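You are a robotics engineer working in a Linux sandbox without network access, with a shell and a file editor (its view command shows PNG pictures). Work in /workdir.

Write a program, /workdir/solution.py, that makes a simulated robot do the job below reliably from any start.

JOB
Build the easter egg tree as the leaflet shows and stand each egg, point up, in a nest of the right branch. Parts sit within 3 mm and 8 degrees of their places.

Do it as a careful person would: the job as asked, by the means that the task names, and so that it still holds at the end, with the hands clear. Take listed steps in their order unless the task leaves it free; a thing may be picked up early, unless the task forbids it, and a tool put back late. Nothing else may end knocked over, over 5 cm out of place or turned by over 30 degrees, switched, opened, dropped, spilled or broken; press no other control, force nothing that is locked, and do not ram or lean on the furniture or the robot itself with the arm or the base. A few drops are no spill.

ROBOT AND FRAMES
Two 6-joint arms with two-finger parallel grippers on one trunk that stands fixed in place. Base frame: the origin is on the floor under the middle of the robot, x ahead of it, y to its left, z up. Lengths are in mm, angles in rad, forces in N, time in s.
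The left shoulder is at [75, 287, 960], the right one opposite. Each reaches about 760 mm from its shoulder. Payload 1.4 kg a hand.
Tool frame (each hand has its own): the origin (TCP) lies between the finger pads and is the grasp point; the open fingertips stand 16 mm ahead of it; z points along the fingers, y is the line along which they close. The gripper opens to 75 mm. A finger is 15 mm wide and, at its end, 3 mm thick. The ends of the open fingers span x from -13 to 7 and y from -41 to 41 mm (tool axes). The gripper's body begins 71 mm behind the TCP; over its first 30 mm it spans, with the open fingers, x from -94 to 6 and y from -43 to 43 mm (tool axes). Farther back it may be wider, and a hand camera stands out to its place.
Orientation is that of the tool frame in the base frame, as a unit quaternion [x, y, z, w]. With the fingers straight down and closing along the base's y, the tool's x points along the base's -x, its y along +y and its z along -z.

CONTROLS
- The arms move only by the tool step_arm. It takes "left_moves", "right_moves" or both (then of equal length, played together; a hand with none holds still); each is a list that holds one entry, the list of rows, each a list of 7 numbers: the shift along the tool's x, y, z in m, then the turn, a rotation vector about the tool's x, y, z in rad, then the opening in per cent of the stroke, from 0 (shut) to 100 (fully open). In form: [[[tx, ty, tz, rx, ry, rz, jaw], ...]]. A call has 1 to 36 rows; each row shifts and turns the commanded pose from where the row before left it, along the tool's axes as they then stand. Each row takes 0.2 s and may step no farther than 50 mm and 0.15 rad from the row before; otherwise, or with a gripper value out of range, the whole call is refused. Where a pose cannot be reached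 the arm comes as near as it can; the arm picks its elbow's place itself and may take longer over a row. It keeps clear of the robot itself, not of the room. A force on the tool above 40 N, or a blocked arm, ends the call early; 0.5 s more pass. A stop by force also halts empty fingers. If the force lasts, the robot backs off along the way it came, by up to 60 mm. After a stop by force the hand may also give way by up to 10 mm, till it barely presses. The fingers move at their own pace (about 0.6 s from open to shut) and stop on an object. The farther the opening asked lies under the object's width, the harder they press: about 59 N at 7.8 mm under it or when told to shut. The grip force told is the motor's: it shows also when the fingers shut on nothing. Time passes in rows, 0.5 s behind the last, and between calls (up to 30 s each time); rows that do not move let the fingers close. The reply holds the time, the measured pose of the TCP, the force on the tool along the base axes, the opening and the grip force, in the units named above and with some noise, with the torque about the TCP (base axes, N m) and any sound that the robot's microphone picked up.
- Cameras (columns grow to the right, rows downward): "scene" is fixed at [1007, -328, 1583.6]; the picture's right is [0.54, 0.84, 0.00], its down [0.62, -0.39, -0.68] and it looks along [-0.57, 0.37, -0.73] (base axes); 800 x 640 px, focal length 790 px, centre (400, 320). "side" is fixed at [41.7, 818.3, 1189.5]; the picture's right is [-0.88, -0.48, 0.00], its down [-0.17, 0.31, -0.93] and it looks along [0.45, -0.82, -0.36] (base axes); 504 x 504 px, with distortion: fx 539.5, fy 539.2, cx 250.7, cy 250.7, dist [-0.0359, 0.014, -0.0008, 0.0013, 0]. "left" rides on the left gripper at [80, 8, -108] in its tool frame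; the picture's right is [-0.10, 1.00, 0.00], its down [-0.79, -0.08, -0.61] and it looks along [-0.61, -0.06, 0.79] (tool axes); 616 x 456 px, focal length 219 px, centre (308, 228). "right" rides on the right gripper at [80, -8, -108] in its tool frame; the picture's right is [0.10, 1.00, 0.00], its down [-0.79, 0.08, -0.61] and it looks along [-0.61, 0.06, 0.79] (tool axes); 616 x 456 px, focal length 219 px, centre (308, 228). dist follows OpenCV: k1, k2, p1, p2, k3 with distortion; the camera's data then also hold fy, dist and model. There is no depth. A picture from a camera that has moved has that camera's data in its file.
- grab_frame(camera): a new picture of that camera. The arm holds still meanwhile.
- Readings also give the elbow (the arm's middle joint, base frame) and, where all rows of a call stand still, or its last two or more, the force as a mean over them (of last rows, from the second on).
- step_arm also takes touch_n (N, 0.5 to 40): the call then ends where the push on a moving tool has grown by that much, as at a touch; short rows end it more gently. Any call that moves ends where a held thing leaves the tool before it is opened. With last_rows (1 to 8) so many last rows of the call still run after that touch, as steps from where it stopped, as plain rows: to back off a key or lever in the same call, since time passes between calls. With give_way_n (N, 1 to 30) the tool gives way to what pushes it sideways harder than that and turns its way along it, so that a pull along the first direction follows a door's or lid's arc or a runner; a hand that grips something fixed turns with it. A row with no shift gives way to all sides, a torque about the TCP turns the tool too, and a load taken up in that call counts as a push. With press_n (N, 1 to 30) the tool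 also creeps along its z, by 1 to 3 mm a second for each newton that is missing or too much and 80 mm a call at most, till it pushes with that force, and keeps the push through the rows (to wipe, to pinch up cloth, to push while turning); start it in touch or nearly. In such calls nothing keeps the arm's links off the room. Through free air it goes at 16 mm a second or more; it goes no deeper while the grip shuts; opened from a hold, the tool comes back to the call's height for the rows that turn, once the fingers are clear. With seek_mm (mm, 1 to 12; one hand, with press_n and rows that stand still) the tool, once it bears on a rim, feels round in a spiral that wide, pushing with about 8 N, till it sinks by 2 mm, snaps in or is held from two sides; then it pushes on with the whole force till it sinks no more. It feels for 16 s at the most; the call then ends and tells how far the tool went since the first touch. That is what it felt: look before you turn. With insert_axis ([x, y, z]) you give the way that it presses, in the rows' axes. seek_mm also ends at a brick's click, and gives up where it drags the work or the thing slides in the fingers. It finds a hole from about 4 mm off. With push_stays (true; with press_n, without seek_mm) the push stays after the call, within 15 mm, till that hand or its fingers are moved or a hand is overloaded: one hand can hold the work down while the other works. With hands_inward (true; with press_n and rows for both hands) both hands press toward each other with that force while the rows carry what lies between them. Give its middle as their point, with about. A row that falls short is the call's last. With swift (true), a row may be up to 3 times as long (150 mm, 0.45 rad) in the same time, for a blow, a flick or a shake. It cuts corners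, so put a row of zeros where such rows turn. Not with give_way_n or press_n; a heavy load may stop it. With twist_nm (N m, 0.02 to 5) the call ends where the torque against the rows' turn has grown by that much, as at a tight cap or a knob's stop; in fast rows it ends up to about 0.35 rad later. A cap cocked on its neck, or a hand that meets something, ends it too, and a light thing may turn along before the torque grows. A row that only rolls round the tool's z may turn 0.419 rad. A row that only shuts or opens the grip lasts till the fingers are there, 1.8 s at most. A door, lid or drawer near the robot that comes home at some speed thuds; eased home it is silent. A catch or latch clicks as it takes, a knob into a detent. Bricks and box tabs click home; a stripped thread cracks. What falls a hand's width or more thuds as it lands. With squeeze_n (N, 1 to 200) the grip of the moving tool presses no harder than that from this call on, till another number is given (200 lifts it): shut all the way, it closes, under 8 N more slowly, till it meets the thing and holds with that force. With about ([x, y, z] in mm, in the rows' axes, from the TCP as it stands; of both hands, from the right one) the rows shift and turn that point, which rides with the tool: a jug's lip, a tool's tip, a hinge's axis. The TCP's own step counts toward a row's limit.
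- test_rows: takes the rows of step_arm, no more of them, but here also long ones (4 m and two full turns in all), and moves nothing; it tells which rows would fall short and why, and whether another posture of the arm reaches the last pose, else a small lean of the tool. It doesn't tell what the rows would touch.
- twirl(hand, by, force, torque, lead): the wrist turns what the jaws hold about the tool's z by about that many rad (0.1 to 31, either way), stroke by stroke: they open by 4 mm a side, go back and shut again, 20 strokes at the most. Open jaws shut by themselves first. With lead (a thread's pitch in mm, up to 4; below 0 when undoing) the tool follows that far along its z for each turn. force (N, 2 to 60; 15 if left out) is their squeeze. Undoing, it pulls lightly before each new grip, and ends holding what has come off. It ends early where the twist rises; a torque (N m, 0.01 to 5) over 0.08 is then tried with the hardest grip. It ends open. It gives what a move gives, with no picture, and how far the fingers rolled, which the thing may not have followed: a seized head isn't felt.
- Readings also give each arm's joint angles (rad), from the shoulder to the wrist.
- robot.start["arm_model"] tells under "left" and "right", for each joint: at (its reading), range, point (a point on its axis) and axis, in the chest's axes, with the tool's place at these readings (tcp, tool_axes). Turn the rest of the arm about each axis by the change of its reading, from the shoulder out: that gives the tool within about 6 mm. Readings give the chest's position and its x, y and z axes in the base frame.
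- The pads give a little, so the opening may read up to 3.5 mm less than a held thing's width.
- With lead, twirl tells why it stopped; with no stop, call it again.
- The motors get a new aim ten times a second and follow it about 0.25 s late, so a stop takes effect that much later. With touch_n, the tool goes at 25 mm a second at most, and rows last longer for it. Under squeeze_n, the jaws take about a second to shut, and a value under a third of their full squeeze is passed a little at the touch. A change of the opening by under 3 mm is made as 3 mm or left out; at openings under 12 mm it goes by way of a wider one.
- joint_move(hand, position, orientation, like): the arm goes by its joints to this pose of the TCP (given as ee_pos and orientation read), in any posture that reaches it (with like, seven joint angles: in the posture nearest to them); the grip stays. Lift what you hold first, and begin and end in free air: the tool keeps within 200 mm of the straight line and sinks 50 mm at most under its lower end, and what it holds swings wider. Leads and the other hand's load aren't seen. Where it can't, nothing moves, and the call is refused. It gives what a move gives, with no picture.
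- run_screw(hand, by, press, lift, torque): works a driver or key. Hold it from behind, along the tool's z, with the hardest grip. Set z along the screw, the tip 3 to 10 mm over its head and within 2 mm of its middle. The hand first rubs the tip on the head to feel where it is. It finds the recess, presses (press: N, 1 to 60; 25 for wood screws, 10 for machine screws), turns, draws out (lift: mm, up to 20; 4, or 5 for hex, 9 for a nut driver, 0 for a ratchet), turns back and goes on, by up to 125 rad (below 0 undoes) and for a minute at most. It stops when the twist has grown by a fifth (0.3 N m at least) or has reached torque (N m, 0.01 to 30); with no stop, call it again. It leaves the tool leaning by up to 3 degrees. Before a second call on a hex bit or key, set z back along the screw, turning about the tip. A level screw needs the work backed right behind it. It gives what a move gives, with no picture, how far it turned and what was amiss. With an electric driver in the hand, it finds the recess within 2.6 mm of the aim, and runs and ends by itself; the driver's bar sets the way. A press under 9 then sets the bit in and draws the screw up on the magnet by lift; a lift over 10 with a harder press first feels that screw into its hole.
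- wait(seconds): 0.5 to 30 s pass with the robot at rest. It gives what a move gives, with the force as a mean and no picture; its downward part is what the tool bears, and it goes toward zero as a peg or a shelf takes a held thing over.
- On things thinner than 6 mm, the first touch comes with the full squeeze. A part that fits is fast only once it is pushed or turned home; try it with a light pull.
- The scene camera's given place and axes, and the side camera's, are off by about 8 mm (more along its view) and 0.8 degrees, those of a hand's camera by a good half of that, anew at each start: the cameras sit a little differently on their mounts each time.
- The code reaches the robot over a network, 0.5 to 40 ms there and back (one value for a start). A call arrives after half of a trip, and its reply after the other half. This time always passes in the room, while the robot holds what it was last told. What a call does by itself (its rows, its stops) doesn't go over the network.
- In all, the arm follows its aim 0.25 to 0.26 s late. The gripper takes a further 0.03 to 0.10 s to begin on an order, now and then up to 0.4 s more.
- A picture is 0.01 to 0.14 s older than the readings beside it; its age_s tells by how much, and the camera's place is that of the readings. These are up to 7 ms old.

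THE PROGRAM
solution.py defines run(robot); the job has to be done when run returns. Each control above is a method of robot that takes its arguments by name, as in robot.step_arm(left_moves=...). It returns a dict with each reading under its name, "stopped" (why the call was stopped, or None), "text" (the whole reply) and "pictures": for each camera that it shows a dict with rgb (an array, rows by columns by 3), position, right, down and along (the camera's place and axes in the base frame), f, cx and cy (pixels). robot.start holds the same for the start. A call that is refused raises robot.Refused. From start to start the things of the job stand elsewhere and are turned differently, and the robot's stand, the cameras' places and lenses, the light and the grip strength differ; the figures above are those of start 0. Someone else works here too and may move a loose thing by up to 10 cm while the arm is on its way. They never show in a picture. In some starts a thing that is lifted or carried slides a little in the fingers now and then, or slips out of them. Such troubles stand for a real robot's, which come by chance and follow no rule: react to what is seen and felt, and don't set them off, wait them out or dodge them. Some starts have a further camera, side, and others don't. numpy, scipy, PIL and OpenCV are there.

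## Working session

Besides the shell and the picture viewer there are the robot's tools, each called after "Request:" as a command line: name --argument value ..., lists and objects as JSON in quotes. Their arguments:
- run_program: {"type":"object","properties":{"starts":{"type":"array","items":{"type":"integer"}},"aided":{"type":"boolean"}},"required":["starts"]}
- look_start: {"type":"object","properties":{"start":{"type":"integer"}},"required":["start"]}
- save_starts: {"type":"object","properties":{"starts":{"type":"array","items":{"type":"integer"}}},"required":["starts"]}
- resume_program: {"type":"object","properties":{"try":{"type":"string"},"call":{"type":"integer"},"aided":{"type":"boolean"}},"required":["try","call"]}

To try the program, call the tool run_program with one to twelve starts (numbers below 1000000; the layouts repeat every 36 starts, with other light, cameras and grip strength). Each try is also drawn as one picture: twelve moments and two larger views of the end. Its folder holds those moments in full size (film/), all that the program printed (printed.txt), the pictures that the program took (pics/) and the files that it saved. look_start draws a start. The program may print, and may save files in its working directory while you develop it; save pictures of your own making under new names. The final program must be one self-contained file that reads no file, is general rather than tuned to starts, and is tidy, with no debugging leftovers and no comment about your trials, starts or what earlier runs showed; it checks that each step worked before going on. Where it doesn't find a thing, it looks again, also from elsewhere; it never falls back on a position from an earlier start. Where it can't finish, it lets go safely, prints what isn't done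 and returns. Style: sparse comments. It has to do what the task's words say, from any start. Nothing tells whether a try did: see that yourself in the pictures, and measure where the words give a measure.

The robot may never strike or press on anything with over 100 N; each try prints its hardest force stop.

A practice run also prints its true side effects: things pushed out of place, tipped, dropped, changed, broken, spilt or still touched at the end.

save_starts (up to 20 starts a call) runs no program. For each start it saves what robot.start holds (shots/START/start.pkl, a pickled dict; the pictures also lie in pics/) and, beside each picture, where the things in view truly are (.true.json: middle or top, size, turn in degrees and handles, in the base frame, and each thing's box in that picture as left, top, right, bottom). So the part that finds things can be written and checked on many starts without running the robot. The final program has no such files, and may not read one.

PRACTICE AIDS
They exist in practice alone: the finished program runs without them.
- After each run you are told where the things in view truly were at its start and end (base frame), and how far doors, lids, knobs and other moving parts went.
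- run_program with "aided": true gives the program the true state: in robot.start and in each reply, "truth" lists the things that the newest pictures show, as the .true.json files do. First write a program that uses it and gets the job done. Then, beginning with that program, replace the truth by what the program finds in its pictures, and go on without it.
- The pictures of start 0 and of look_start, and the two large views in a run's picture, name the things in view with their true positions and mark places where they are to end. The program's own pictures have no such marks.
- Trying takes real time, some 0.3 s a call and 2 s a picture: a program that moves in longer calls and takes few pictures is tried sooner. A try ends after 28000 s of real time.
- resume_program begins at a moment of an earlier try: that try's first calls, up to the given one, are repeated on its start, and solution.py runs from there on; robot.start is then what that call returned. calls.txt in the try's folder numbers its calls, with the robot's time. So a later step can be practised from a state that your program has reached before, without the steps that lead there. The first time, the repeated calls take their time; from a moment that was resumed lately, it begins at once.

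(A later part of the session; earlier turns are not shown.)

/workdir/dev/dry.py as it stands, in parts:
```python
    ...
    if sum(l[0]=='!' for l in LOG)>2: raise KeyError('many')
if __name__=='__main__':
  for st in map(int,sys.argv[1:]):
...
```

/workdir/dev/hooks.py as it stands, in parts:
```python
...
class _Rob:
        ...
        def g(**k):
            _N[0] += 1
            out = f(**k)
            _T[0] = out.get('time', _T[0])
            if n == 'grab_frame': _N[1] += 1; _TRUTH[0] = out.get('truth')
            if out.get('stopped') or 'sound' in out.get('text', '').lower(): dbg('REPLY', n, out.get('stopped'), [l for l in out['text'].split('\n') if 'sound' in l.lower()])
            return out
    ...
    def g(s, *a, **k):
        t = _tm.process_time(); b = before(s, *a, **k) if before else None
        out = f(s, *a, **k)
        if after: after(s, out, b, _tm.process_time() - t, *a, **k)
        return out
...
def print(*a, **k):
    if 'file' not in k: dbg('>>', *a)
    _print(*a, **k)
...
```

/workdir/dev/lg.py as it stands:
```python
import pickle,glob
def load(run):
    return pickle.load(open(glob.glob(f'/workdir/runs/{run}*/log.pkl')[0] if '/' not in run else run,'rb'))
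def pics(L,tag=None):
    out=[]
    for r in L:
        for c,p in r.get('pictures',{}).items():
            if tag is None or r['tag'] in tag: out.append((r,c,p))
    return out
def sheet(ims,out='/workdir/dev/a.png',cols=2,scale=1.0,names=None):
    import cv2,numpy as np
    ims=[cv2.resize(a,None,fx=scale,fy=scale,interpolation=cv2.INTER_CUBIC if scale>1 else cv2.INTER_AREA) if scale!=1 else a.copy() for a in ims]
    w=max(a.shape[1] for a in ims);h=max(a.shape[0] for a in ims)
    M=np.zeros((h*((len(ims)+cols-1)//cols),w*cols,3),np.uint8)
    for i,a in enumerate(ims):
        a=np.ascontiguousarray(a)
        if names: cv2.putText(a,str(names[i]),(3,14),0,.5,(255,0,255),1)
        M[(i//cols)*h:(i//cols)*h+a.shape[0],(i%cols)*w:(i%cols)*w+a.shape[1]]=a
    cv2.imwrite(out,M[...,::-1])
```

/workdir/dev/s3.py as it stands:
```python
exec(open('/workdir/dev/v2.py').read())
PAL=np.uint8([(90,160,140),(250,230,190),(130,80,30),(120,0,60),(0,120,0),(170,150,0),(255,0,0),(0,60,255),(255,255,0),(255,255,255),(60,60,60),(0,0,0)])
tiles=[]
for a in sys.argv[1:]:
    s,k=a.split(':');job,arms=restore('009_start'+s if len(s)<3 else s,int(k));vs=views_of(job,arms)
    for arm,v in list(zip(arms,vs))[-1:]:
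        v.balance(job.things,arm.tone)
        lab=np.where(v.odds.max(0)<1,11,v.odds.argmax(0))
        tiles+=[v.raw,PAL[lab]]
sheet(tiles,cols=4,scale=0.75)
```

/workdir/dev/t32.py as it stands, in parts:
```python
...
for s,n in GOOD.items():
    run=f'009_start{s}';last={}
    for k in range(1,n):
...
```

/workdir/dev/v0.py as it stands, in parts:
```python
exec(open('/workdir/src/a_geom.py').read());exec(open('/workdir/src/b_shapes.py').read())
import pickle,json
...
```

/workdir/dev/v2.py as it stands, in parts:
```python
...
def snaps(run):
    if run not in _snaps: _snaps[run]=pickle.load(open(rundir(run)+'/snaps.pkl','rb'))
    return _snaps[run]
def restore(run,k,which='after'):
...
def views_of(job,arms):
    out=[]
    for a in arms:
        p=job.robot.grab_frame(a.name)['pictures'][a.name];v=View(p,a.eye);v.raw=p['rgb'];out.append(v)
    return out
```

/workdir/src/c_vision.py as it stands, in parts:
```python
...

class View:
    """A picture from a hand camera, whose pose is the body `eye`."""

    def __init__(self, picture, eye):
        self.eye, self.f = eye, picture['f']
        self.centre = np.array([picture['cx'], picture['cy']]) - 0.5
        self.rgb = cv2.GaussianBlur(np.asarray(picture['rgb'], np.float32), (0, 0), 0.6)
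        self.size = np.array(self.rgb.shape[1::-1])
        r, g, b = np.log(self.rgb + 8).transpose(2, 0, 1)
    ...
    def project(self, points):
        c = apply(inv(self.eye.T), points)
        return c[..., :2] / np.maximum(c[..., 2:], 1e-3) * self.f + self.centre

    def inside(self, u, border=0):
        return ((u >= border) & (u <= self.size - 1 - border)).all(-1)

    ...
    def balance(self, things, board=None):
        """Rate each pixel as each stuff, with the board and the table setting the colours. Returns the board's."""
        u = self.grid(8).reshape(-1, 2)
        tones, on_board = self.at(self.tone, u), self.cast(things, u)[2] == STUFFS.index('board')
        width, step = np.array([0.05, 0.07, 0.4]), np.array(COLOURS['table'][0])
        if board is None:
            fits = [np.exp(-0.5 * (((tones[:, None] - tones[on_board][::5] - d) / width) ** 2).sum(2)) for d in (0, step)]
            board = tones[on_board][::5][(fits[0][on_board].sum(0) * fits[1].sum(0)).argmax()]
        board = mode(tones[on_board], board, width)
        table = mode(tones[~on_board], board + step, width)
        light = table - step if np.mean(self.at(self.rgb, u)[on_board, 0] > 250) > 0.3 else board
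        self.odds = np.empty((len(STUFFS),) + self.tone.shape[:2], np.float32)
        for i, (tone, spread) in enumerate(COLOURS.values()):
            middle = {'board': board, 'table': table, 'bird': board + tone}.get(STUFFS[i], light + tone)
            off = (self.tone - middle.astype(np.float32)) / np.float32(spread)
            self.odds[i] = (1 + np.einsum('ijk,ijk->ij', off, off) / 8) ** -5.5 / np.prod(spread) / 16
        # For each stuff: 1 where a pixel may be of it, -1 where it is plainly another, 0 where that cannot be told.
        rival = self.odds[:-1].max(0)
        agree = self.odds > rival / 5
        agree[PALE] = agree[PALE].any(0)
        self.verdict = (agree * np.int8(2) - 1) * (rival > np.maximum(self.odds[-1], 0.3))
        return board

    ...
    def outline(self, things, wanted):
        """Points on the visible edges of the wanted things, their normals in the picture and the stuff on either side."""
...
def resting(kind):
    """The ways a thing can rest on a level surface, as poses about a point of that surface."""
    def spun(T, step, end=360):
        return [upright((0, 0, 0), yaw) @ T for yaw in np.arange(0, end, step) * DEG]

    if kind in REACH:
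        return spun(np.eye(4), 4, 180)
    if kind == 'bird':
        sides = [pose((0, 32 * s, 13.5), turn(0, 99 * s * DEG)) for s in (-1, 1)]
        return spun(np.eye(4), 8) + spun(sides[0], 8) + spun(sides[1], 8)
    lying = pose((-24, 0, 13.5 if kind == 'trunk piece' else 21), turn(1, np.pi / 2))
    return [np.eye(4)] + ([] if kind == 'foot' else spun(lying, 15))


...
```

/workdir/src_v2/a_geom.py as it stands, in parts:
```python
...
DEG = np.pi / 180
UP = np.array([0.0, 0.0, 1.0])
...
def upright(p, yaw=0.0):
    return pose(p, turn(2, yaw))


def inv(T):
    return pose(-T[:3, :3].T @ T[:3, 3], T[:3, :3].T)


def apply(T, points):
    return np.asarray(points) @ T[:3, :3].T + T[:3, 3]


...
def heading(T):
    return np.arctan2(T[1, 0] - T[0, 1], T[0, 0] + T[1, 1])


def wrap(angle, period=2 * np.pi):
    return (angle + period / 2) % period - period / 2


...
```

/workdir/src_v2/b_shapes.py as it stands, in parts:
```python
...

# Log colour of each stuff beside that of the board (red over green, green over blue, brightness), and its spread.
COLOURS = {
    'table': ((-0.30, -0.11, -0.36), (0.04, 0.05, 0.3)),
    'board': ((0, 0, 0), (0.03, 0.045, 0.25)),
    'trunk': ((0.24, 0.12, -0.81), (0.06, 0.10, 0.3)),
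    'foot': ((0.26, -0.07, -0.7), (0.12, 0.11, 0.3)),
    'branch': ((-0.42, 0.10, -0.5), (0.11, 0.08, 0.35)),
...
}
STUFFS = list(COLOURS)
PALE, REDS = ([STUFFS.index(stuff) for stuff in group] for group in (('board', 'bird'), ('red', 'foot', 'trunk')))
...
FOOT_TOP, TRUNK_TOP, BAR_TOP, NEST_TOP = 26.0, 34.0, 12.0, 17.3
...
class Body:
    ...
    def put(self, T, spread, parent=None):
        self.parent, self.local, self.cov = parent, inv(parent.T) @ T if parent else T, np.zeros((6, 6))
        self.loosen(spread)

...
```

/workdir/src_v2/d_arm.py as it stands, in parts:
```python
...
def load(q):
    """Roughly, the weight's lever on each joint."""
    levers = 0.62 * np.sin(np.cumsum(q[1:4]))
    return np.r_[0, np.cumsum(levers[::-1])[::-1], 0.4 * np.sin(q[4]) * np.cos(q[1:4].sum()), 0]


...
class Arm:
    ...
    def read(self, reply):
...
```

View /workdir/dev/a.png

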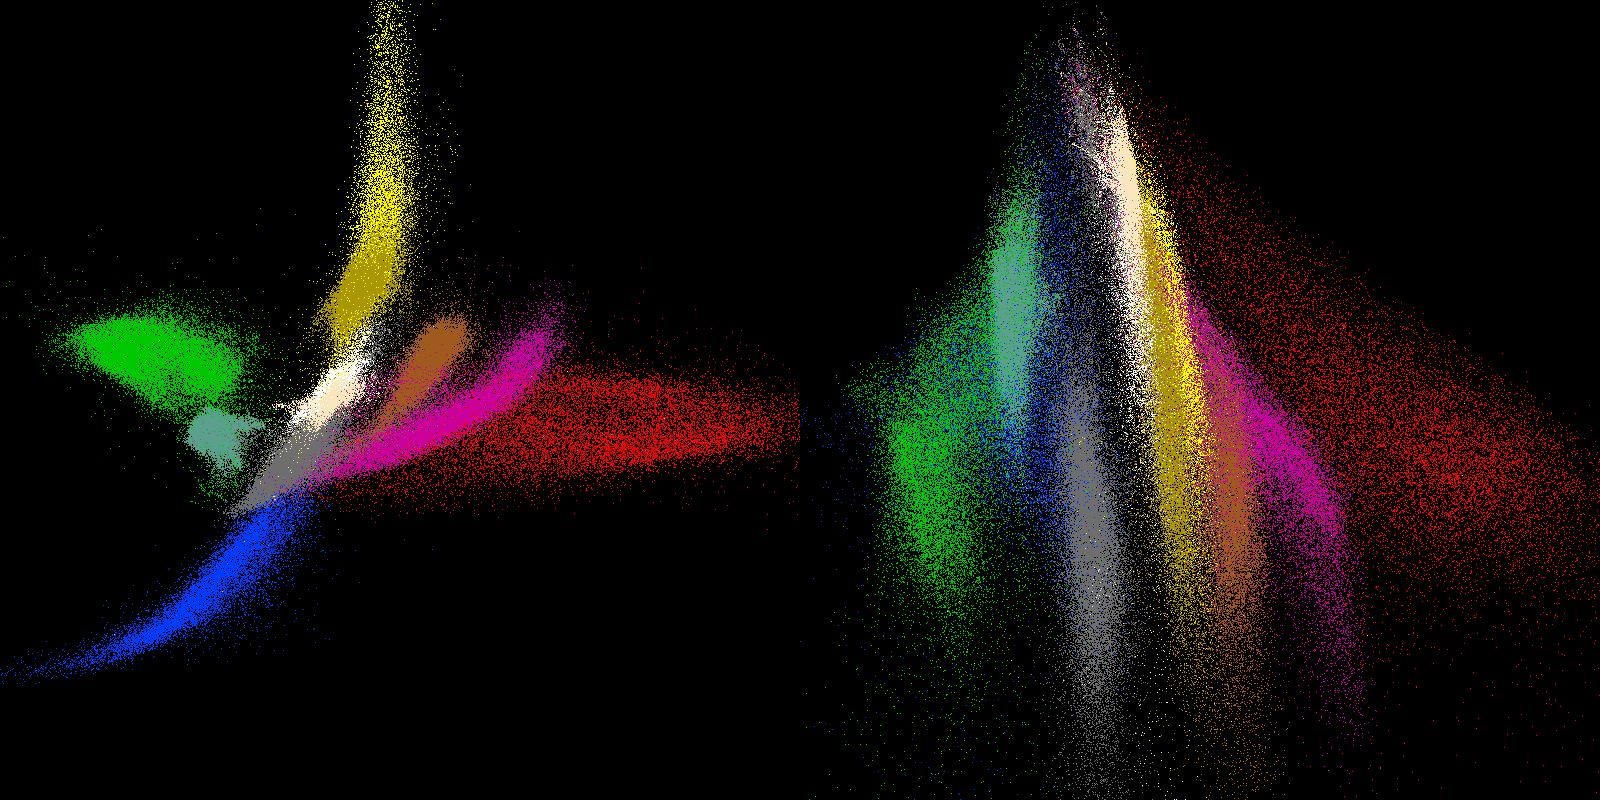

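```bash
cd /workdir && cat > dev/t33.py <<'E'
exec(open('/workdir/dev/v2.py').read())
from scipy.optimize import minimize
D=np.load('/workdir/dev/col.npy');rng=np.random.default_rng(0)
def dens(X,knots,sp):
    C=np.concatenate([np.linspace(a,b,8) for a,b in zip(knots,knots[1:])])
    return ((1+(((X[:,None]-C)/sp)**2).sum(2)/8)**-5.5).mean(1)/np.prod(sp)/16
M={}
for i,name in enumerate(STUFFS):
    X=D[D[:,3]==i][:,:3];X=X[rng.choice(len(X),3000)]
    n=2 if name in('table','board','bird','trunk','nest','grip') else 3
    sc=np.array([1,1,.25]);m=X.mean(0);w,V=np.linalg.eigh(np.cov((X*sc).T));d=V[:,-1]*np.sqrt(w[-1])/sc
    x0=np.r_[np.concatenate([m+t*d for t in np.linspace(-1.6,1.6,n)]),np.log(X.std(0)*0.5)]
    f=lambda x:-np.log(dens(X,x[:-3].reshape(-1,3),np.exp(x[-3:]))+0.01).mean()
    r=minimize(f,x0,method='L-BFGS-B');M[name]=(r.x[:-3].reshape(-1,3),np.exp(r.x[-3:]))
    old=-np.log(dens(X,np.array([COLOURS[name][0]]*2,float),np.array(COLOURS[name][1]))+0.01).mean()
    print(name,M[name][0].round(2).tolist(),M[name][1].round(3).tolist(),'nll %.2f old %.2f'%(r.fun,old))
E
export OMP_NUM_THREADS=1; time python3 dev/t33.py
```

```text
table [[-0.3, -0.12, -0.27], [-0.3, -0.08, -0.49]] [0.022, 0.022, 0.106] nll -4.75 old -3.94
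board [[0.02, 0.04, -0.12], [-0.02, -0.03, 0.13]] [0.009, 0.013, 0.068] nll -5.65 old -4.44
trunk [[0.29, 0.22, -1.12], [0.18, -0.0, -0.77]] [0.023, 0.031, 0.232] nll -2.68 old -1.97
foot [[0.53, 0.19, -1.22], [0.31, -0.06, -0.79], [-0.01, -0.23, -0.12]] [0.049, 0.033, 0.12] nll -2.07 old -0.77
branch [[-0.25, 0.05, -0.2], [-0.5, 0.15, -0.78], [-0.47, 0.22, -1.22]] [0.066, 0.052, 0.122] nll -1.88 old -1.04
nest [[0.04, 0.32, -0.17], [0.14, 0.46, -1.02]] [0.017, 0.052, 0.174] nll -2.98 old -2.27
red [[0.44, 0.02, -0.82], [1.03, -0.09, -1.04], [0.12, -0.22, -0.04]] [0.089, 0.066, 0.15] nll -0.89 old -0.13
blue [[-0.11, -0.34, -0.48], [-0.28, -0.63, -0.66], [-0.55, -0.85, -0.72]] [0.039, 0.027, 0.278] nll -1.56 old -0.55
yellow [[0.03, 0.25, 0.1], [0.18, 0.88, -0.86], [0.1, 0.87, -0.25]] [0.015, 0.256, 0.127] nll -1.35 old -0.44
bird [[0.07, 0.13, -0.6], [-0.06, -0.05, 0.11]] [0.013, 0.022, 0.171] nll -3.51 old -1.32
grip [[-0.02, -0.12, -1.02], [-0.15, -0.3, -0.87]] [0.023, 0.029, 0.482] nll -1.85 old -1.41
real	0m13.516s
user	0m13.155s
sys	0m0.089s
```

```bash
cd /workdir && python3 - <<'E'
p='/workdir/src/b_shapes.py';s=open(p).read()
a=s.index("# Log colour of each stuff");b=s.index("STUFFS = list(COLOURS)")
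s=s[:a]+'''# Log colour beside that of the board (red over green, green over blue, brightness): the path that shade and gloss
# take each stuff along, and the spread about it. The grip stands for all that is grey.
COLOURS = {
    'table': ([(-0.30, -0.08, -0.55), (-0.30, -0.12, -0.27), (-0.27, -0.14, -0.1)], (0.032, 0.034, 0.2)),
    'board': ([(0.03, 0.05, -0.25), (0, 0, 0), (-0.04, -0.05, 0.15)], (0.018, 0.024, 0.16)),
    'trunk': ([(0.29, 0.22, -1.12), (0.18, 0, -0.75)], (0.033, 0.045, 0.3)),
    'foot': ([(0.53, 0.19, -1.2), (0.31, -0.06, -0.8), (0.03, -0.21, -0.2)], (0.06, 0.045, 0.22)),
    'branch': ([(-0.25, 0.05, -0.2), (-0.5, 0.15, -0.8), (-0.47, 0.22, -1.2)], (0.08, 0.065, 0.22)),
    'nest': ([(0.04, 0.3, -0.15), (0.14, 0.46, -1.0)], (0.028, 0.07, 0.24)),
    'red': ([(0.5, 0, -0.8), (1.03, -0.09, -1.0), (0.2, -0.21, -0.1)], (0.11, 0.08, 0.24)),
    'blue': ([(-0.13, -0.38, -0.5), (-0.28, -0.63, -0.66), (-0.55, -0.85, -0.72)], (0.055, 0.045, 0.33)),
    'yellow': ([(0.04, 0.3, 0), (0.13, 0.7, -0.5), (0.14, 1.2, -0.55)], (0.04, 0.14, 0.28)),
    'bird': ([(0.08, 0.14, -0.7), (-0.06, -0.05, 0.1)], (0.022, 0.032, 0.24)),
    'grip': ([(-0.03, -0.12, -1.3), (-0.14, -0.28, -0.9), (-0.09, -0.23, 0.2)], (0.04, 0.05, 0.45)),
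}
'''+s[b:]
open(p,'w').write(s)
p='/workdir/src/c_vision.py';s=open(p).read()
s=s.replace('''class View:''','''TONE_LEAST, TONE_STEP, TONE_CELLS = np.array([-0.9, -1.1, -2.4]), np.array([0.016, 0.02, 0.15]), (140, 140, 22)


@cache
def colour_table():
    """The odds of each stuff, on a grid of colours."""
    cells, table = np.float32(np.indices(TONE_CELLS).reshape(3, -1).T * TONE_STEP + TONE_LEAST), []
    for path, spread in COLOURS.values():
        beads = np.concatenate([np.linspace(a, b, 8) for a, b in zip(path, path[1:])])
        table.append(((1 + cdist(cells / spread, beads / spread, 'sqeuclidean') / 8) ** -5.5).mean(1) / np.prod(spread) / 16)
    return np.float32(table)


class View:''')
a=s.index("        self.odds = np.empty(");b=s.index("        # For each stuff: 1 where")
s=s[:a]+'''        cells = [np.ravel_multi_index(np.moveaxis(np.rint((self.tone - zero - TONE_LEAST) / TONE_STEP).astype(int), 2, 0), TONE_CELLS, 'clip')
                 for zero in (light, board)]
        self.odds = np.array([odds[cells[i in PALE]] for i, odds in enumerate(colour_table())])
'''+s[b:]
s=s.replace("step = np.array([0.05, 0.07, 0.4]), np.array(COLOURS['table'][0])","step = np.array([0.05, 0.07, 0.4]), np.mean(COLOURS['table'][0], 0)")
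open(p,'w').write(s)
E
export OMP_NUM_THREADS=1; python3 - <<'E'
exec(open('/workdir/dev/v2.py').read())
t=time.time();Tb=colour_table();print(time.time()-t)
D=np.load('/workdir/dev/col.npy')
o=Tb[:,np.ravel_multi_index(np.rint((D[:,:3]-TONE_LEAST)/TONE_STEP).astype(int).T,TONE_CELLS,'clip')]
rival=o[:-1].max(0);known=rival>np.maximum(o[-1],0.3);agree=o>rival/5;agree[PALE]=agree[PALE].any(0)
print('        known | agree as', ' '.join('%5s'%s[:5] for s in STUFFS[:-1]))
for i,s in enumerate(STUFFS):
    k=D[:,3]==i;print('%7s %5.2f            '%(s,known[k].mean()),' '.join('%5.2f'%agree[j,k&known].mean() for j in range(10)))
E
python3 dev/s3.py 0:62 3:60 6:12 8:18 13:1 15:109 20:69 27:47
```

```text
0.7584414482116699
        known | agree as table board trunk  foot branc  nest   red  blue yello  bird
  table  1.00              1.00  0.00  0.00  0.00  0.01  0.00  0.00  0.00  0.00  0.00
  board  0.99              0.00  1.00  0.00  0.00  0.00  0.00  0.00  0.00  0.00  1.00
  trunk  0.98              0.00  0.01  0.96  0.07  0.00  0.00  0.00  0.00  0.00  0.01
   foot  0.96              0.00  0.01  0.11  0.94  0.00  0.00  0.06  0.00  0.00  0.01
 branch  0.97              0.06  0.00  0.00  0.00  0.97  0.00  0.00  0.00  0.00  0.00
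   nest  0.98              0.00  0.01  0.00  0.00  0.00  0.99  0.00  0.00  0.29  0.01
    red  0.96              0.00  0.00  0.01  0.23  0.00  0.00  0.93  0.00  0.00  0.00
   blue  0.90              0.00  0.00  0.00  0.00  0.00  0.00  0.00  1.00  0.00  0.00
 yellow  0.91              0.00  0.06  0.00  0.00  0.00  0.35  0.00  0.00  0.88  0.06
   bird  0.96              0.00  0.99  0.00  0.00  0.00  0.04  0.00  0.00  0.00  0.99
   grip  0.14              0.15  0.43  0.13  0.36  0.02  0.09  0.02  0.06  0.04  0.43
```

View /workdir/dev/a.png

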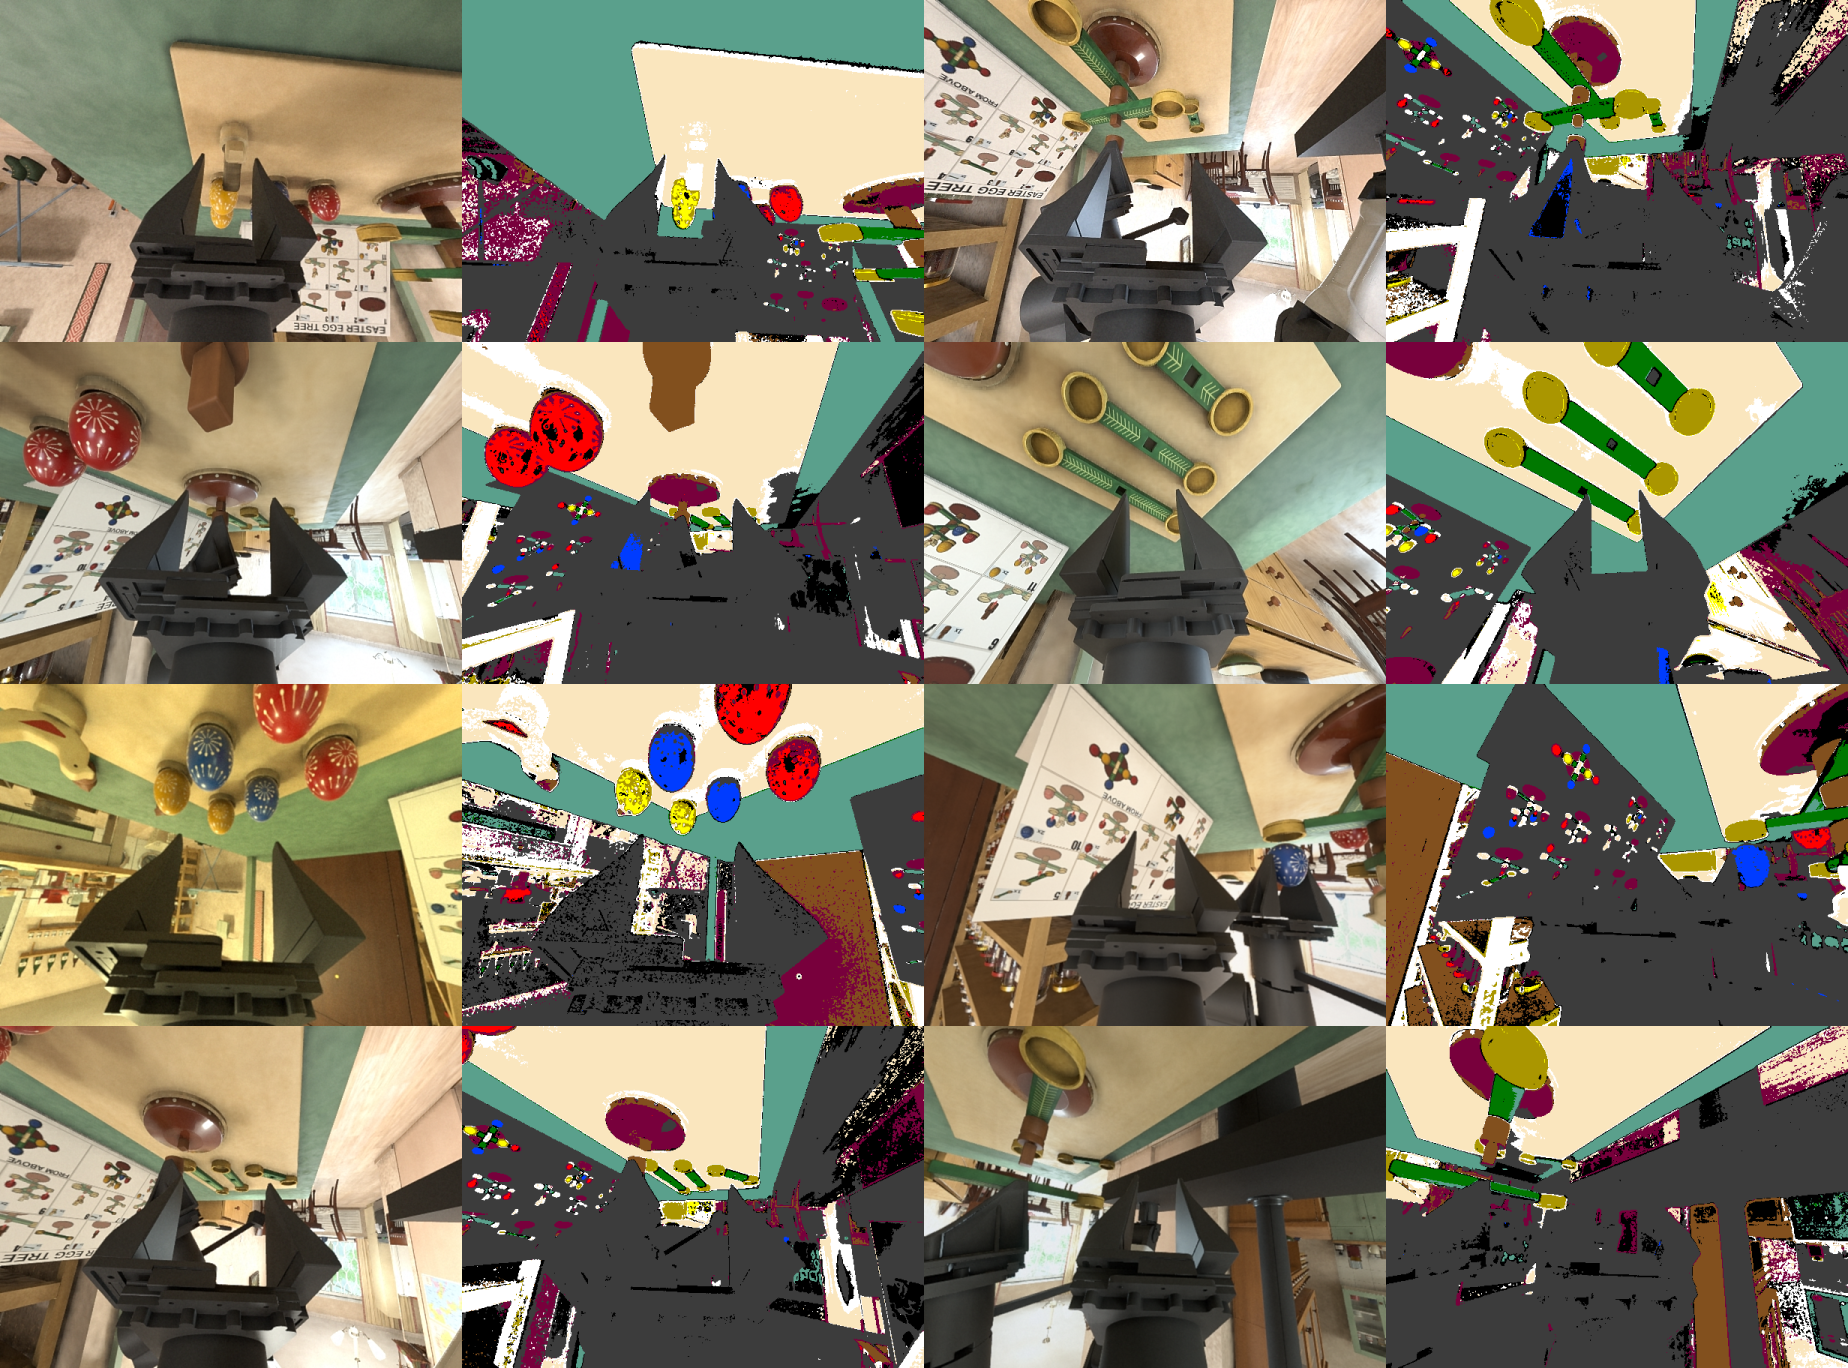

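```bash
cd /workdir && cat > dev/t34.py <<'E'
exec(open('/workdir/dev/v2.py').read())
def truth(s):
    T={}
    for f in glob.glob(f'/workdir/shots/{s}/pics/*.true.json'):
        d=json.load(open(f));d=d if isinstance(d,list) else d.get('things',d)
        for t in d: T[(t['name'],tuple(t['centre']))]=t
    return list(T.values())
def cases():
    for s,n in {0:50,3:60,13:20,15:50,27:16,8:16,6:36,20:60}.items():
        run=f'009_start{s}';tr=truth(s);bc=next(t['centre'] for t in tr if 'board' in t['name']);last={};spin={}
        for k in range(1,n):
            if 'before' not in snaps(run)[k]: continue
            job,arms=restore(run,k);vs=None
            for p in job.parts:
                if p.kind!='trunk piece' or p in job.tree: continue
                a=next((a for a in arms if a.held is p),None);pos=apply(inv(job.board.T),p.T[:3,3])[:2]+bc[:2]
                t=next((t for t in tr if 'trunk' in t['name'] and t['tilt']<5 and np.linalg.norm(pos-t['centre'][:2])<8),None)
                if t and abs(p.T[2,3]-752)<4:
                    want=t['yaw']*DEG+heading(job.board.T)
                    if a: spin[a.name]=inv(a.hand.T)@upright(p.T[:3,3],want)
                elif a and a.name in spin: want=heading(a.hand.T@spin[a.name])
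                else: continue
                use=a or arms[0];key=(use.name,bool(a),tuple(t['centre']) if t else 0)
                if key in last and np.linalg.norm(use.q-last[key])<0.03: continue
                last[key]=use.q
                if vs is None:
                    vs=views_of(job,arms)
                    for b,v in zip(arms,vs): v.balance(job.things,b.tone)
                far=min(np.linalg.norm(v.eye.T[:3,3]-apply(p.T,UP*48)) if v.inside(v.project(apply(p.T,UP*48)),10) else 999 for v in vs)
                if far<260: yield s,k,job,vs,p,want,far,bool(a)
if __name__=='__main__':
  import pickle
  out=[]
  for s,k,job,vs,p,want,far,held in cases():
    T=p.T;row=[]
    for th in np.arange(-45,45,3):
        p.put(T@upright((0,0,0),want-heading(T)+th*DEG),np.ones(6),p.parent);sc=0
        for v in vs:
            m=v.outline(job.things,[p]);kk=m.local[:,2]>TRUNK_TOP+1;u,n=m.u[kk],m.n[kk]
            if not len(u): continue
            t=n@[[0,1],[-1,0]];g=lambda d:sum(cv2.remap(v.rgb,np.float32(u+n*d+t*j)[None],None,cv2.INTER_LINEAR)[0] for j in(-1.5,-.5,.5,1.5))/4
            e=np.max([np.linalg.norm(np.log(g(d+.7)+8)-np.log(g(d-.7)+8),axis=1) for d in(-.5,0,.5)],0)
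            sc+=(e/(e+0.12)-0.3).sum()
        row.append(sc)
    row=np.array(row);b=row.argmax();away=abs(wrap(np.arange(-45,45,3)-(b*3-45),90))>12
    print(s,k,'held' if held else '    ','far %.0f'%far,'was %.0f'%(wrap(heading(T)-want,np.pi/2)/DEG),'best',b*3-45,'score %.1f second %.1f min %.1f'%(row[b],row[away].max(),row.min()),flush=True)
E
export OMP_NUM_THREADS=1; time python3 dev/t34.py
```

```text
0 1      far 225 was -2 best 0 score 20.3 second 16.5 min 4.6
0 2      far 196 was -0 best -6 score 24.0 second 18.8 min 11.4
0 2      far 142 was 2 best 0 score 25.2 second 18.2 min 9.1
0 3      far 185 was -0 best -3 score 22.1 second 16.7 min 7.2
0 3      far 127 was 3 best 0 score 31.6 second 24.2 min 11.6
0 4 held far 126 was 2 best -3 score 32.7 second 22.6 min 12.8
0 5      far 231 was 5 best 0 score 20.4 second 8.3 min 0.7
0 5 held far 126 was 1 best -3 score 37.5 second 28.7 min 17.5
0 6      far 231 was 4 best 0 score 20.3 second 7.9 min 0.7
0 6 held far 126 was 1 best -3 score 36.0 second 28.7 min 16.9
0 7      far 231 was 4 best 0 score 20.8 second 8.6 min 0.0
0 7 held far 126 was 1 best -3 score 36.1 second 26.3 min 14.7
0 10      far 231 was 4 best 0 score 20.8 second 9.2 min 0.3
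0 10 held far 127 was 1 best -3 score 41.5 second 29.8 min 16.3
0 11      far 231 was 4 best 0 score 22.7 second 9.5 min 2.4
0 22      far 183 was -0 best -6 score 20.7 second 20.6 min 6.6
0 22      far 142 was 1 best 0 score 31.3 second 28.6 min 6.5
0 23      far 173 was -1 best -6 score 22.8 second 21.2 min 5.0
0 23      far 123 was 1 best -3 score 35.3 second 33.2 min 8.9
0 24 held far 125 was -0 best -3 score 38.8 second 34.9 min 13.7
0 25 held far 123 was -1 best 0 score 47.8 second 40.2 min 21.5
0 26 held far 124 was -1 best -3 score 48.1 second 41.2 min 21.7
0 29 held far 124 was -1 best -3 score 47.8 second 38.7 min 21.2
0 30 held far 124 was -1 best -3 score 47.3 second 39.8 min 21.8
0 41      far 145 was 1 best 0 score 32.4 second 24.6 min 6.7
0 42      far 130 was 1 best 0 score 37.1 second 29.1 min 11.1
0 45 held far 129 was 2 best 3 score 39.7 second 34.5 min 17.7
0 46 held far 129 was 2 best 6 score 36.4 second 32.7 min 13.6
0 47 held far 129 was 2 best 6 score 39.2 second 33.9 min 16.8
0 49 held far 129 was 2 best 3 score 39.9 second 33.7 min 15.8
3 1      far 130 was 1 best -3 score 38.8 second 26.5 min 9.1
3 1      far 189 was -2 best 0 score 23.5 second 16.6 min 1.9
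3 1      far 106 was -2 best -3 score 38.1 second 21.9 min 2.8
3 2      far 114 was 2 best 0 score 49.3 second 30.7 min 11.7
3 2      far 176 was -1 best 0 score 24.3 second 18.6 min 1.7
3 2      far 83 was -2 best -3 score 38.9 second 16.0 min -0.8
3 5 held far 115 was 4 best 0 score 50.1 second 30.4 min 17.8
3 6 held far 114 was 3 best 0 score 48.9 second 28.0 min 19.6
3 6      far 229 was -1 best 0 score 18.5 second 14.9 min 2.7
3 7 held far 114 was 3 best 0 score 48.3 second 27.5 min 18.9
3 7      far 229 was -1 best -3 score 19.8 second 16.1 min 2.3
3 14 held far 114 was 4 best 0 score 47.2 second 26.5 min 17.2
3 14      far 228 was -1 best 3 score 21.6 second 16.3 min 3.8
3 17 held far 112 was 2 best 3 score 48.4 second 30.5 min 15.9
3 17      far 228 was -0 best 3 score 21.4 second 15.9 min 2.7
3 18      far 228 was -0 best 0 score 21.4 second 17.0 min 3.3
3 24      far 227 was -0 best 3 score 19.3 second 15.2 min 2.9
3 25      far 227 was 0 best 3 score 19.4 second 15.4 min 3.4
3 30      far 226 was 0 best 3 score 19.5 second 15.2 min 3.2
3 32      far 226 was 0 best 3 score 19.5 second 15.6 min 2.3
3 33      far 226 was 0 best 3 score 19.3 second 15.5 min 3.3
3 34      far 134 was -2 best -3 score 37.5 second 24.8 min 14.1
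3 35      far 113 was -1 best -3 score 43.3 second 27.3 min 14.7
3 36 held far 113 was -2 best -3 score 44.6 second 32.7 min 16.8
3 37 held far 113 was -2 best 3 score 48.4 second 38.8 min 25.2
3 38 held far 113 was -2 best -6 score 50.3 second 43.8 min 24.3
3 39 held far 113 was -3 best 0 score 49.6 second 39.4 min 25.4
3 44 held far 112 was -3 best -3 score 50.0 second 39.1 min 22.6
3 55      far 131 was 2 best 6 score 30.5 second 25.3 min 7.7
3 56      far 120 was 2 best 3 score 35.6 second 27.7 min 5.7
3 59 held far 118 was 2 best 0 score 40.9 second 35.0 min 17.2
13 2      far 122 was -1 best -3 score 30.3 second 25.1 min 7.3
13 3      far 110 was -2 best -3 score 37.9 second 32.5 min 8.8
13 7 held far 110 was -2 best -6 score 40.9 second 37.7 min 13.8
13 8 held far 108 was -0 best 0 score 53.8 second 46.2 min 25.1
13 9 held far 108 was 0 best 6 score 51.7 second 47.3 min 25.9
13 10 held far 108 was 0 best 3 score 54.1 second 46.8 min 27.1
13 12 held far 108 was 1 best 3 score 55.4 second 49.6 min 27.9
13 13 held far 109 was 1 best 3 score 55.1 second 48.9 min 26.9
13 17 held far 108 was 2 best -3 score 52.5 second 50.3 min 25.6
13 19 held far 109 was 2 best 3 score 54.6 second 48.0 min 26.3
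15 1      far 227 was -2 best 18 score 17.0 second 16.9 min 11.4
15 2      far 186 was 1 best 3 score 25.4 second 14.6 min 1.5
15 2      far 138 was -2 best 0 score 32.9 second 23.8 min 7.4
15 2      far 132 was -0 best -3 score 31.9 second 20.4 min 9.0
15 3      far 175 was 1 best 3 score 25.2 second 16.6 min 1.0
15 3      far 115 was -1 best 0 score 39.9 second 29.2 min 7.9
15 3      far 105 was 0 best 0 score 44.0 second 15.2 min 0.8
15 4 held far 115 was -2 best 0 score 38.6 second 30.2 min 9.8
15 5 held far 114 was 1 best 3 score 38.0 second 31.0 min 13.7
15 6 held far 114 was 1 best 3 score 36.1 second 29.5 min 13.0
15 8 held far 114 was 1 best -3 score 38.5 second 33.1 min 12.4
15 9 held far 114 was 1 best -3 score 38.4 second 32.7 min 14.0
15 14      far 237 was 0 best 0 score 18.1 second 13.7 min 4.2
15 15      far 237 was 0 best 3 score 18.3 second 13.9 min 4.5
15 17      far 237 was -0 best 3 score 18.0 second 13.8 min 4.5
15 18      far 237 was -0 best 3 score 18.1 second 14.1 min 4.3
15 19      far 237 was -0 best 0 score 18.1 second 14.0 min 3.9
15 20      far 245 was 0 best 6 score 20.1 second 15.7 min 4.3
15 20      far 142 was -1 best 0 score 32.4 second 24.7 min 8.2
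15 21      far 229 was -0 best 6 score 19.3 second 14.2 min 0.9
15 21      far 116 was -1 best -3 score 41.3 second 31.5 min 8.8
15 22 held far 115 was -2 best 0 score 41.0 second 31.1 min 10.2
15 23 held far 115 was 1 best 3 score 39.5 second 32.7 min 12.2
15 24 held far 115 was 2 best 3 score 38.6 second 32.3 min 12.5
15 25 held far 115 was 2 best 3 score 38.9 second 32.9 min 12.8
15 27 held far 115 was 2 best -3 score 39.9 second 35.7 min 14.3
15 28 held far 115 was 2 best -3 score 41.8 second 36.8 min 16.0
15 40      far 137 was -0 best -3 score 27.4 second 19.4 min 10.1
15 41      far 111 was -0 best 3 score 32.5 second 20.0 min 6.8
15 42 held far 110 was 1 best 3 score 37.4 second 21.7 min 5.6
15 43 held far 111 was -0 best 0 score 61.0 second 45.3 min 23.6
15 44 held far 110 was -0 best 0 score 60.8 second 46.2 min 24.6
15 48 held far 112 was -0 best 0 score 57.8 second 46.1 min 23.2
15 49 held far 112 was -0 best 0 score 60.4 second 46.5 min 23.8
27 2      far 147 was -1 best 6 score 30.1 second 26.1 min 14.8
27 3      far 111 was -1 best 3 score 35.5 second 30.7 min 11.7
27 4      far 114 was -2 best -3 score 30.9 second 23.7 min 12.0
27 7 held far 114 was -3 best -3 score 34.1 second 26.0 min 10.6
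27 8 held far 113 was -3 best 0 score 43.2 second 34.2 min 13.3
27 9 held far 112 was -3 best -3 score 46.0 second 38.2 min 15.6
27 11 held far 112 was -2 best 3 score 44.1 second 37.0 min 16.7
27 13 held far 112 was -2 best 3 score 46.1 second 40.2 min 19.3
27 14 held far 112 was -1 best 3 score 50.8 second 42.4 min 19.7
8 1      far 160 was 1 best 0 score 21.8 second 8.1 min 0.2
8 2      far 129 was 1 best 3 score 31.9 second 18.7 min 4.0
8 3      far 192 was 11 best 27 score 9.4 second 8.4 min 5.4
8 3      far 141 was 1 best -3 score 30.4 second 24.3 min 10.9
8 4      far 181 was 11 best 6 score 8.8 second 8.6 min 1.4
8 4      far 127 was -0 best -3 score 34.6 second 28.3 min 12.9
8 7 held far 125 was -1 best -3 score 36.9 second 30.6 min 12.4
8 8      far 221 was -3 best 9 score 19.4 second 17.0 min 10.6
8 8 held far 126 was -2 best 0 score 37.9 second 31.7 min 15.2
8 9      far 222 was -2 best 9 score 19.5 second 17.7 min 11.1
8 9 held far 126 was -2 best 0 score 38.3 second 30.5 min 15.3
8 10      far 222 was -2 best 9 score 19.5 second 18.3 min 10.6
8 10 held far 126 was -2 best 0 score 38.6 second 30.8 min 14.7
8 12      far 222 was -2 best 12 score 19.4 second 18.6 min 12.0
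8 12 held far 126 was -2 best -3 score 37.6 second 30.4 min 14.9
8 13      far 223 was -2 best 6 score 19.2 second 18.2 min 12.2
8 13 held far 126 was -2 best -3 score 37.6 second 30.3 min 14.4
6 1      far 125 was 6 best -24 score 29.3 second 29.0 min 7.8
6 1      far 229 was 0 best 9 score 18.4 second 17.3 min 11.4
6 2      far 114 was -16 best 6 score 31.5 second 27.8 min 12.0
6 2      far 226 was -0 best 15 score 19.8 second 19.4 min 13.6
6 4      far 113 was -17 best -6 score 30.3 second 28.8 min 11.1
6 4      far 225 was -1 best 12 score 20.4 second 18.7 min 12.8
6 6 held far 115 was -18 best 6 score 36.8 second 33.2 min 13.5
6 7 held far 116 was -19 best 6 score 41.1 second 37.7 min 19.1
6 7      far 80 was -1 best 0 score 45.0 second 19.5 min 0.6
6 8 held far 116 was -19 best 6 score 39.0 second 36.8 min 15.5
6 8      far 80 was -1 best 0 score 40.1 second 18.1 min -0.2
6 9 held far 116 was -19 best 3 score 39.4 second 36.6 min 17.4
6 9      far 80 was -1 best -6 score 25.2 second 15.9 min -3.2
6 13 held far 116 was -19 best 6 score 46.0 second 40.6 min 19.2
6 13      far 79 was -1 best 0 score 43.7 second 18.0 min -1.2
6 14 held far 116 was -19 best 6 score 46.3 second 40.3 min 19.1
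6 14      far 80 was -1 best 0 score 44.4 second 15.8 min -1.1
6 18 held far 116 was -18 best 6 score 42.2 second 38.1 min 17.3
6 18      far 80 was -1 best 0 score 43.2 second 22.5 min -2.1
6 24 held far 116 was -19 best 6 score 46.5 second 40.9 min 17.8
6 24      far 80 was -1 best 0 score 48.0 second 25.0 min -0.8
6 25 held far 116 was -18 best 6 score 46.4 second 40.7 min 19.8
6 25      far 80 was -1 best 0 score 43.4 second 22.1 min -2.3
6 29 held far 118 was -18 best 3 score 47.1 second 42.2 min 19.1
6 29      far 80 was -1 best 0 score 44.5 second 18.4 min -0.4
6 30 held far 118 was -17 best 9 score 46.0 second 41.3 min 21.9
6 30      far 80 was -1 best 0 score 38.4 second 18.2 min 0.5
6 32 held far 118 was -17 best 6 score 47.1 second 41.5 min 20.7
6 32      far 80 was -1 best 0 score 40.2 second 18.1 min 0.1
6 34 held far 117 was -16 best 6 score 46.5 second 39.7 min 20.9
6 34      far 80 was -1 best 0 score 35.7 second 23.0 min 4.8
20 2      far 135 was 4 best 6 score 36.4 second 26.4 min 16.4
20 2      far 195 was -2 best 0 score 13.1 second 12.6 min 6.7
20 3      far 117 was 4 best 0 score 42.7 second 30.4 min 13.3
20 3      far 179 was -2 best 0 score 15.3 second 14.6 min 4.7
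20 7 held far 116 was 6 best 0 score 45.4 second 32.7 min 14.6
20 8 held far 114 was 4 best 3 score 59.5 second 39.7 min 18.1
20 9 held far 114 was 4 best 3 score 59.0 second 38.6 min 16.7
20 10 held far 114 was 4 best 3 score 57.3 second 35.4 min 14.9
20 12 held far 114 was 2 best 3 score 57.8 second 31.6 min 17.0
20 13 held far 113 was 2 best 3 score 57.9 second 30.8 min 17.0
20 15 held far 113 was 1 best 3 score 53.6 second 29.5 min 17.5
20 16 held far 113 was 1 best 3 score 53.6 second 30.2 min 14.9
20 24 held far 111 was 2 best 3 score 54.2 second 27.2 min 14.4
20 26 held far 112 was 4 best 6 score 50.8 second 28.3 min 21.0
20 27 held far 112 was 5 best 6 score 51.9 second 26.8 min 18.9
20 28 held far 112 was 5 best 9 score 50.6 second 30.3 min 18.3
20 29 held far 112 was 5 best 6 score 51.4 second 28.2 min 22.5
20 30 held far 112 was 5 best 9 score 49.8 second 31.7 min 20.9
20 32 held far 111 was 5 best 6 score 54.0 second 27.9 min 20.0
20 34 held far 113 was 6 best 9 score 40.7 second 25.2 min 15.3
20 34      far 114 was -1 best 0 score 18.6 second 13.5 min 4.5
20 35 held far 114 was 6 best 0 score 38.9 second 29.9 min 15.5
20 36      far 114 was -1 best -3 score 19.5 second 12.6 min 5.6
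20 37      far 188 was -1 best -6 score 15.8 second 9.2 min -0.2
20 38      far 177 was -1 best -9 score 12.5 second 8.9 min -0.1
20 39      far 180 was -1 best -6 score 11.2 second 6.3 min -0.2
20 40 held far 121 was -39 best -36 score 38.4 second 33.8 min 15.0
20 41 held far 119 was -41 best -39 score 40.0 second 33.7 min 15.2
20 41      far 146 was -1 best 0 score 11.3 second 8.6 min 0.8
20 42 held far 119 was -42 best -39 score 40.9 second 34.2 min 16.7
20 42      far 146 was -1 best 0 score 11.4 second 8.8 min 0.2
20 43 held far 119 was -42 best -39 score 41.7 second 34.2 min 17.0
20 43      far 146 was -1 best 0 score 10.4 second 8.4 min -0.0
20 45 held far 118 was -43 best -45 score 41.9 second 35.3 min 15.5
20 45      far 146 was -1 best 0 score 8.7 second 6.6 min -1.1
20 47 held far 117 was -43 best -45 score 40.8 second 34.9 min 19.1
20 47      far 146 was -1 best -6 score 9.0 second 7.5 min -1.0
20 51 held far 116 was -44 best -45 score 41.1 second 35.8 min 20.7
20 51      far 146 was -1 best 0 score 9.5 second 7.9 min -0.7
20 57 held far 115 was 45 best 39 score 42.3 second 40.7 min 27.0
20 57      far 147 was -1 best -3 score 9.6 second 7.2 min -0.7
20 58 held far 114 was 44 best 39 score 40.4 second 38.2 min 26.9
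20 58      far 147 was -1 best 0 score 9.1 second 7.0 min -0.7
20 59 held far 111 was 41 best -6 score 45.2 second 43.3 min 30.3
20 59      far 147 was -1 best 0 score 9.1 second 7.4 min -1.6
real	0m48.315s
user	0m46.475s
sys	0m0.623s
```

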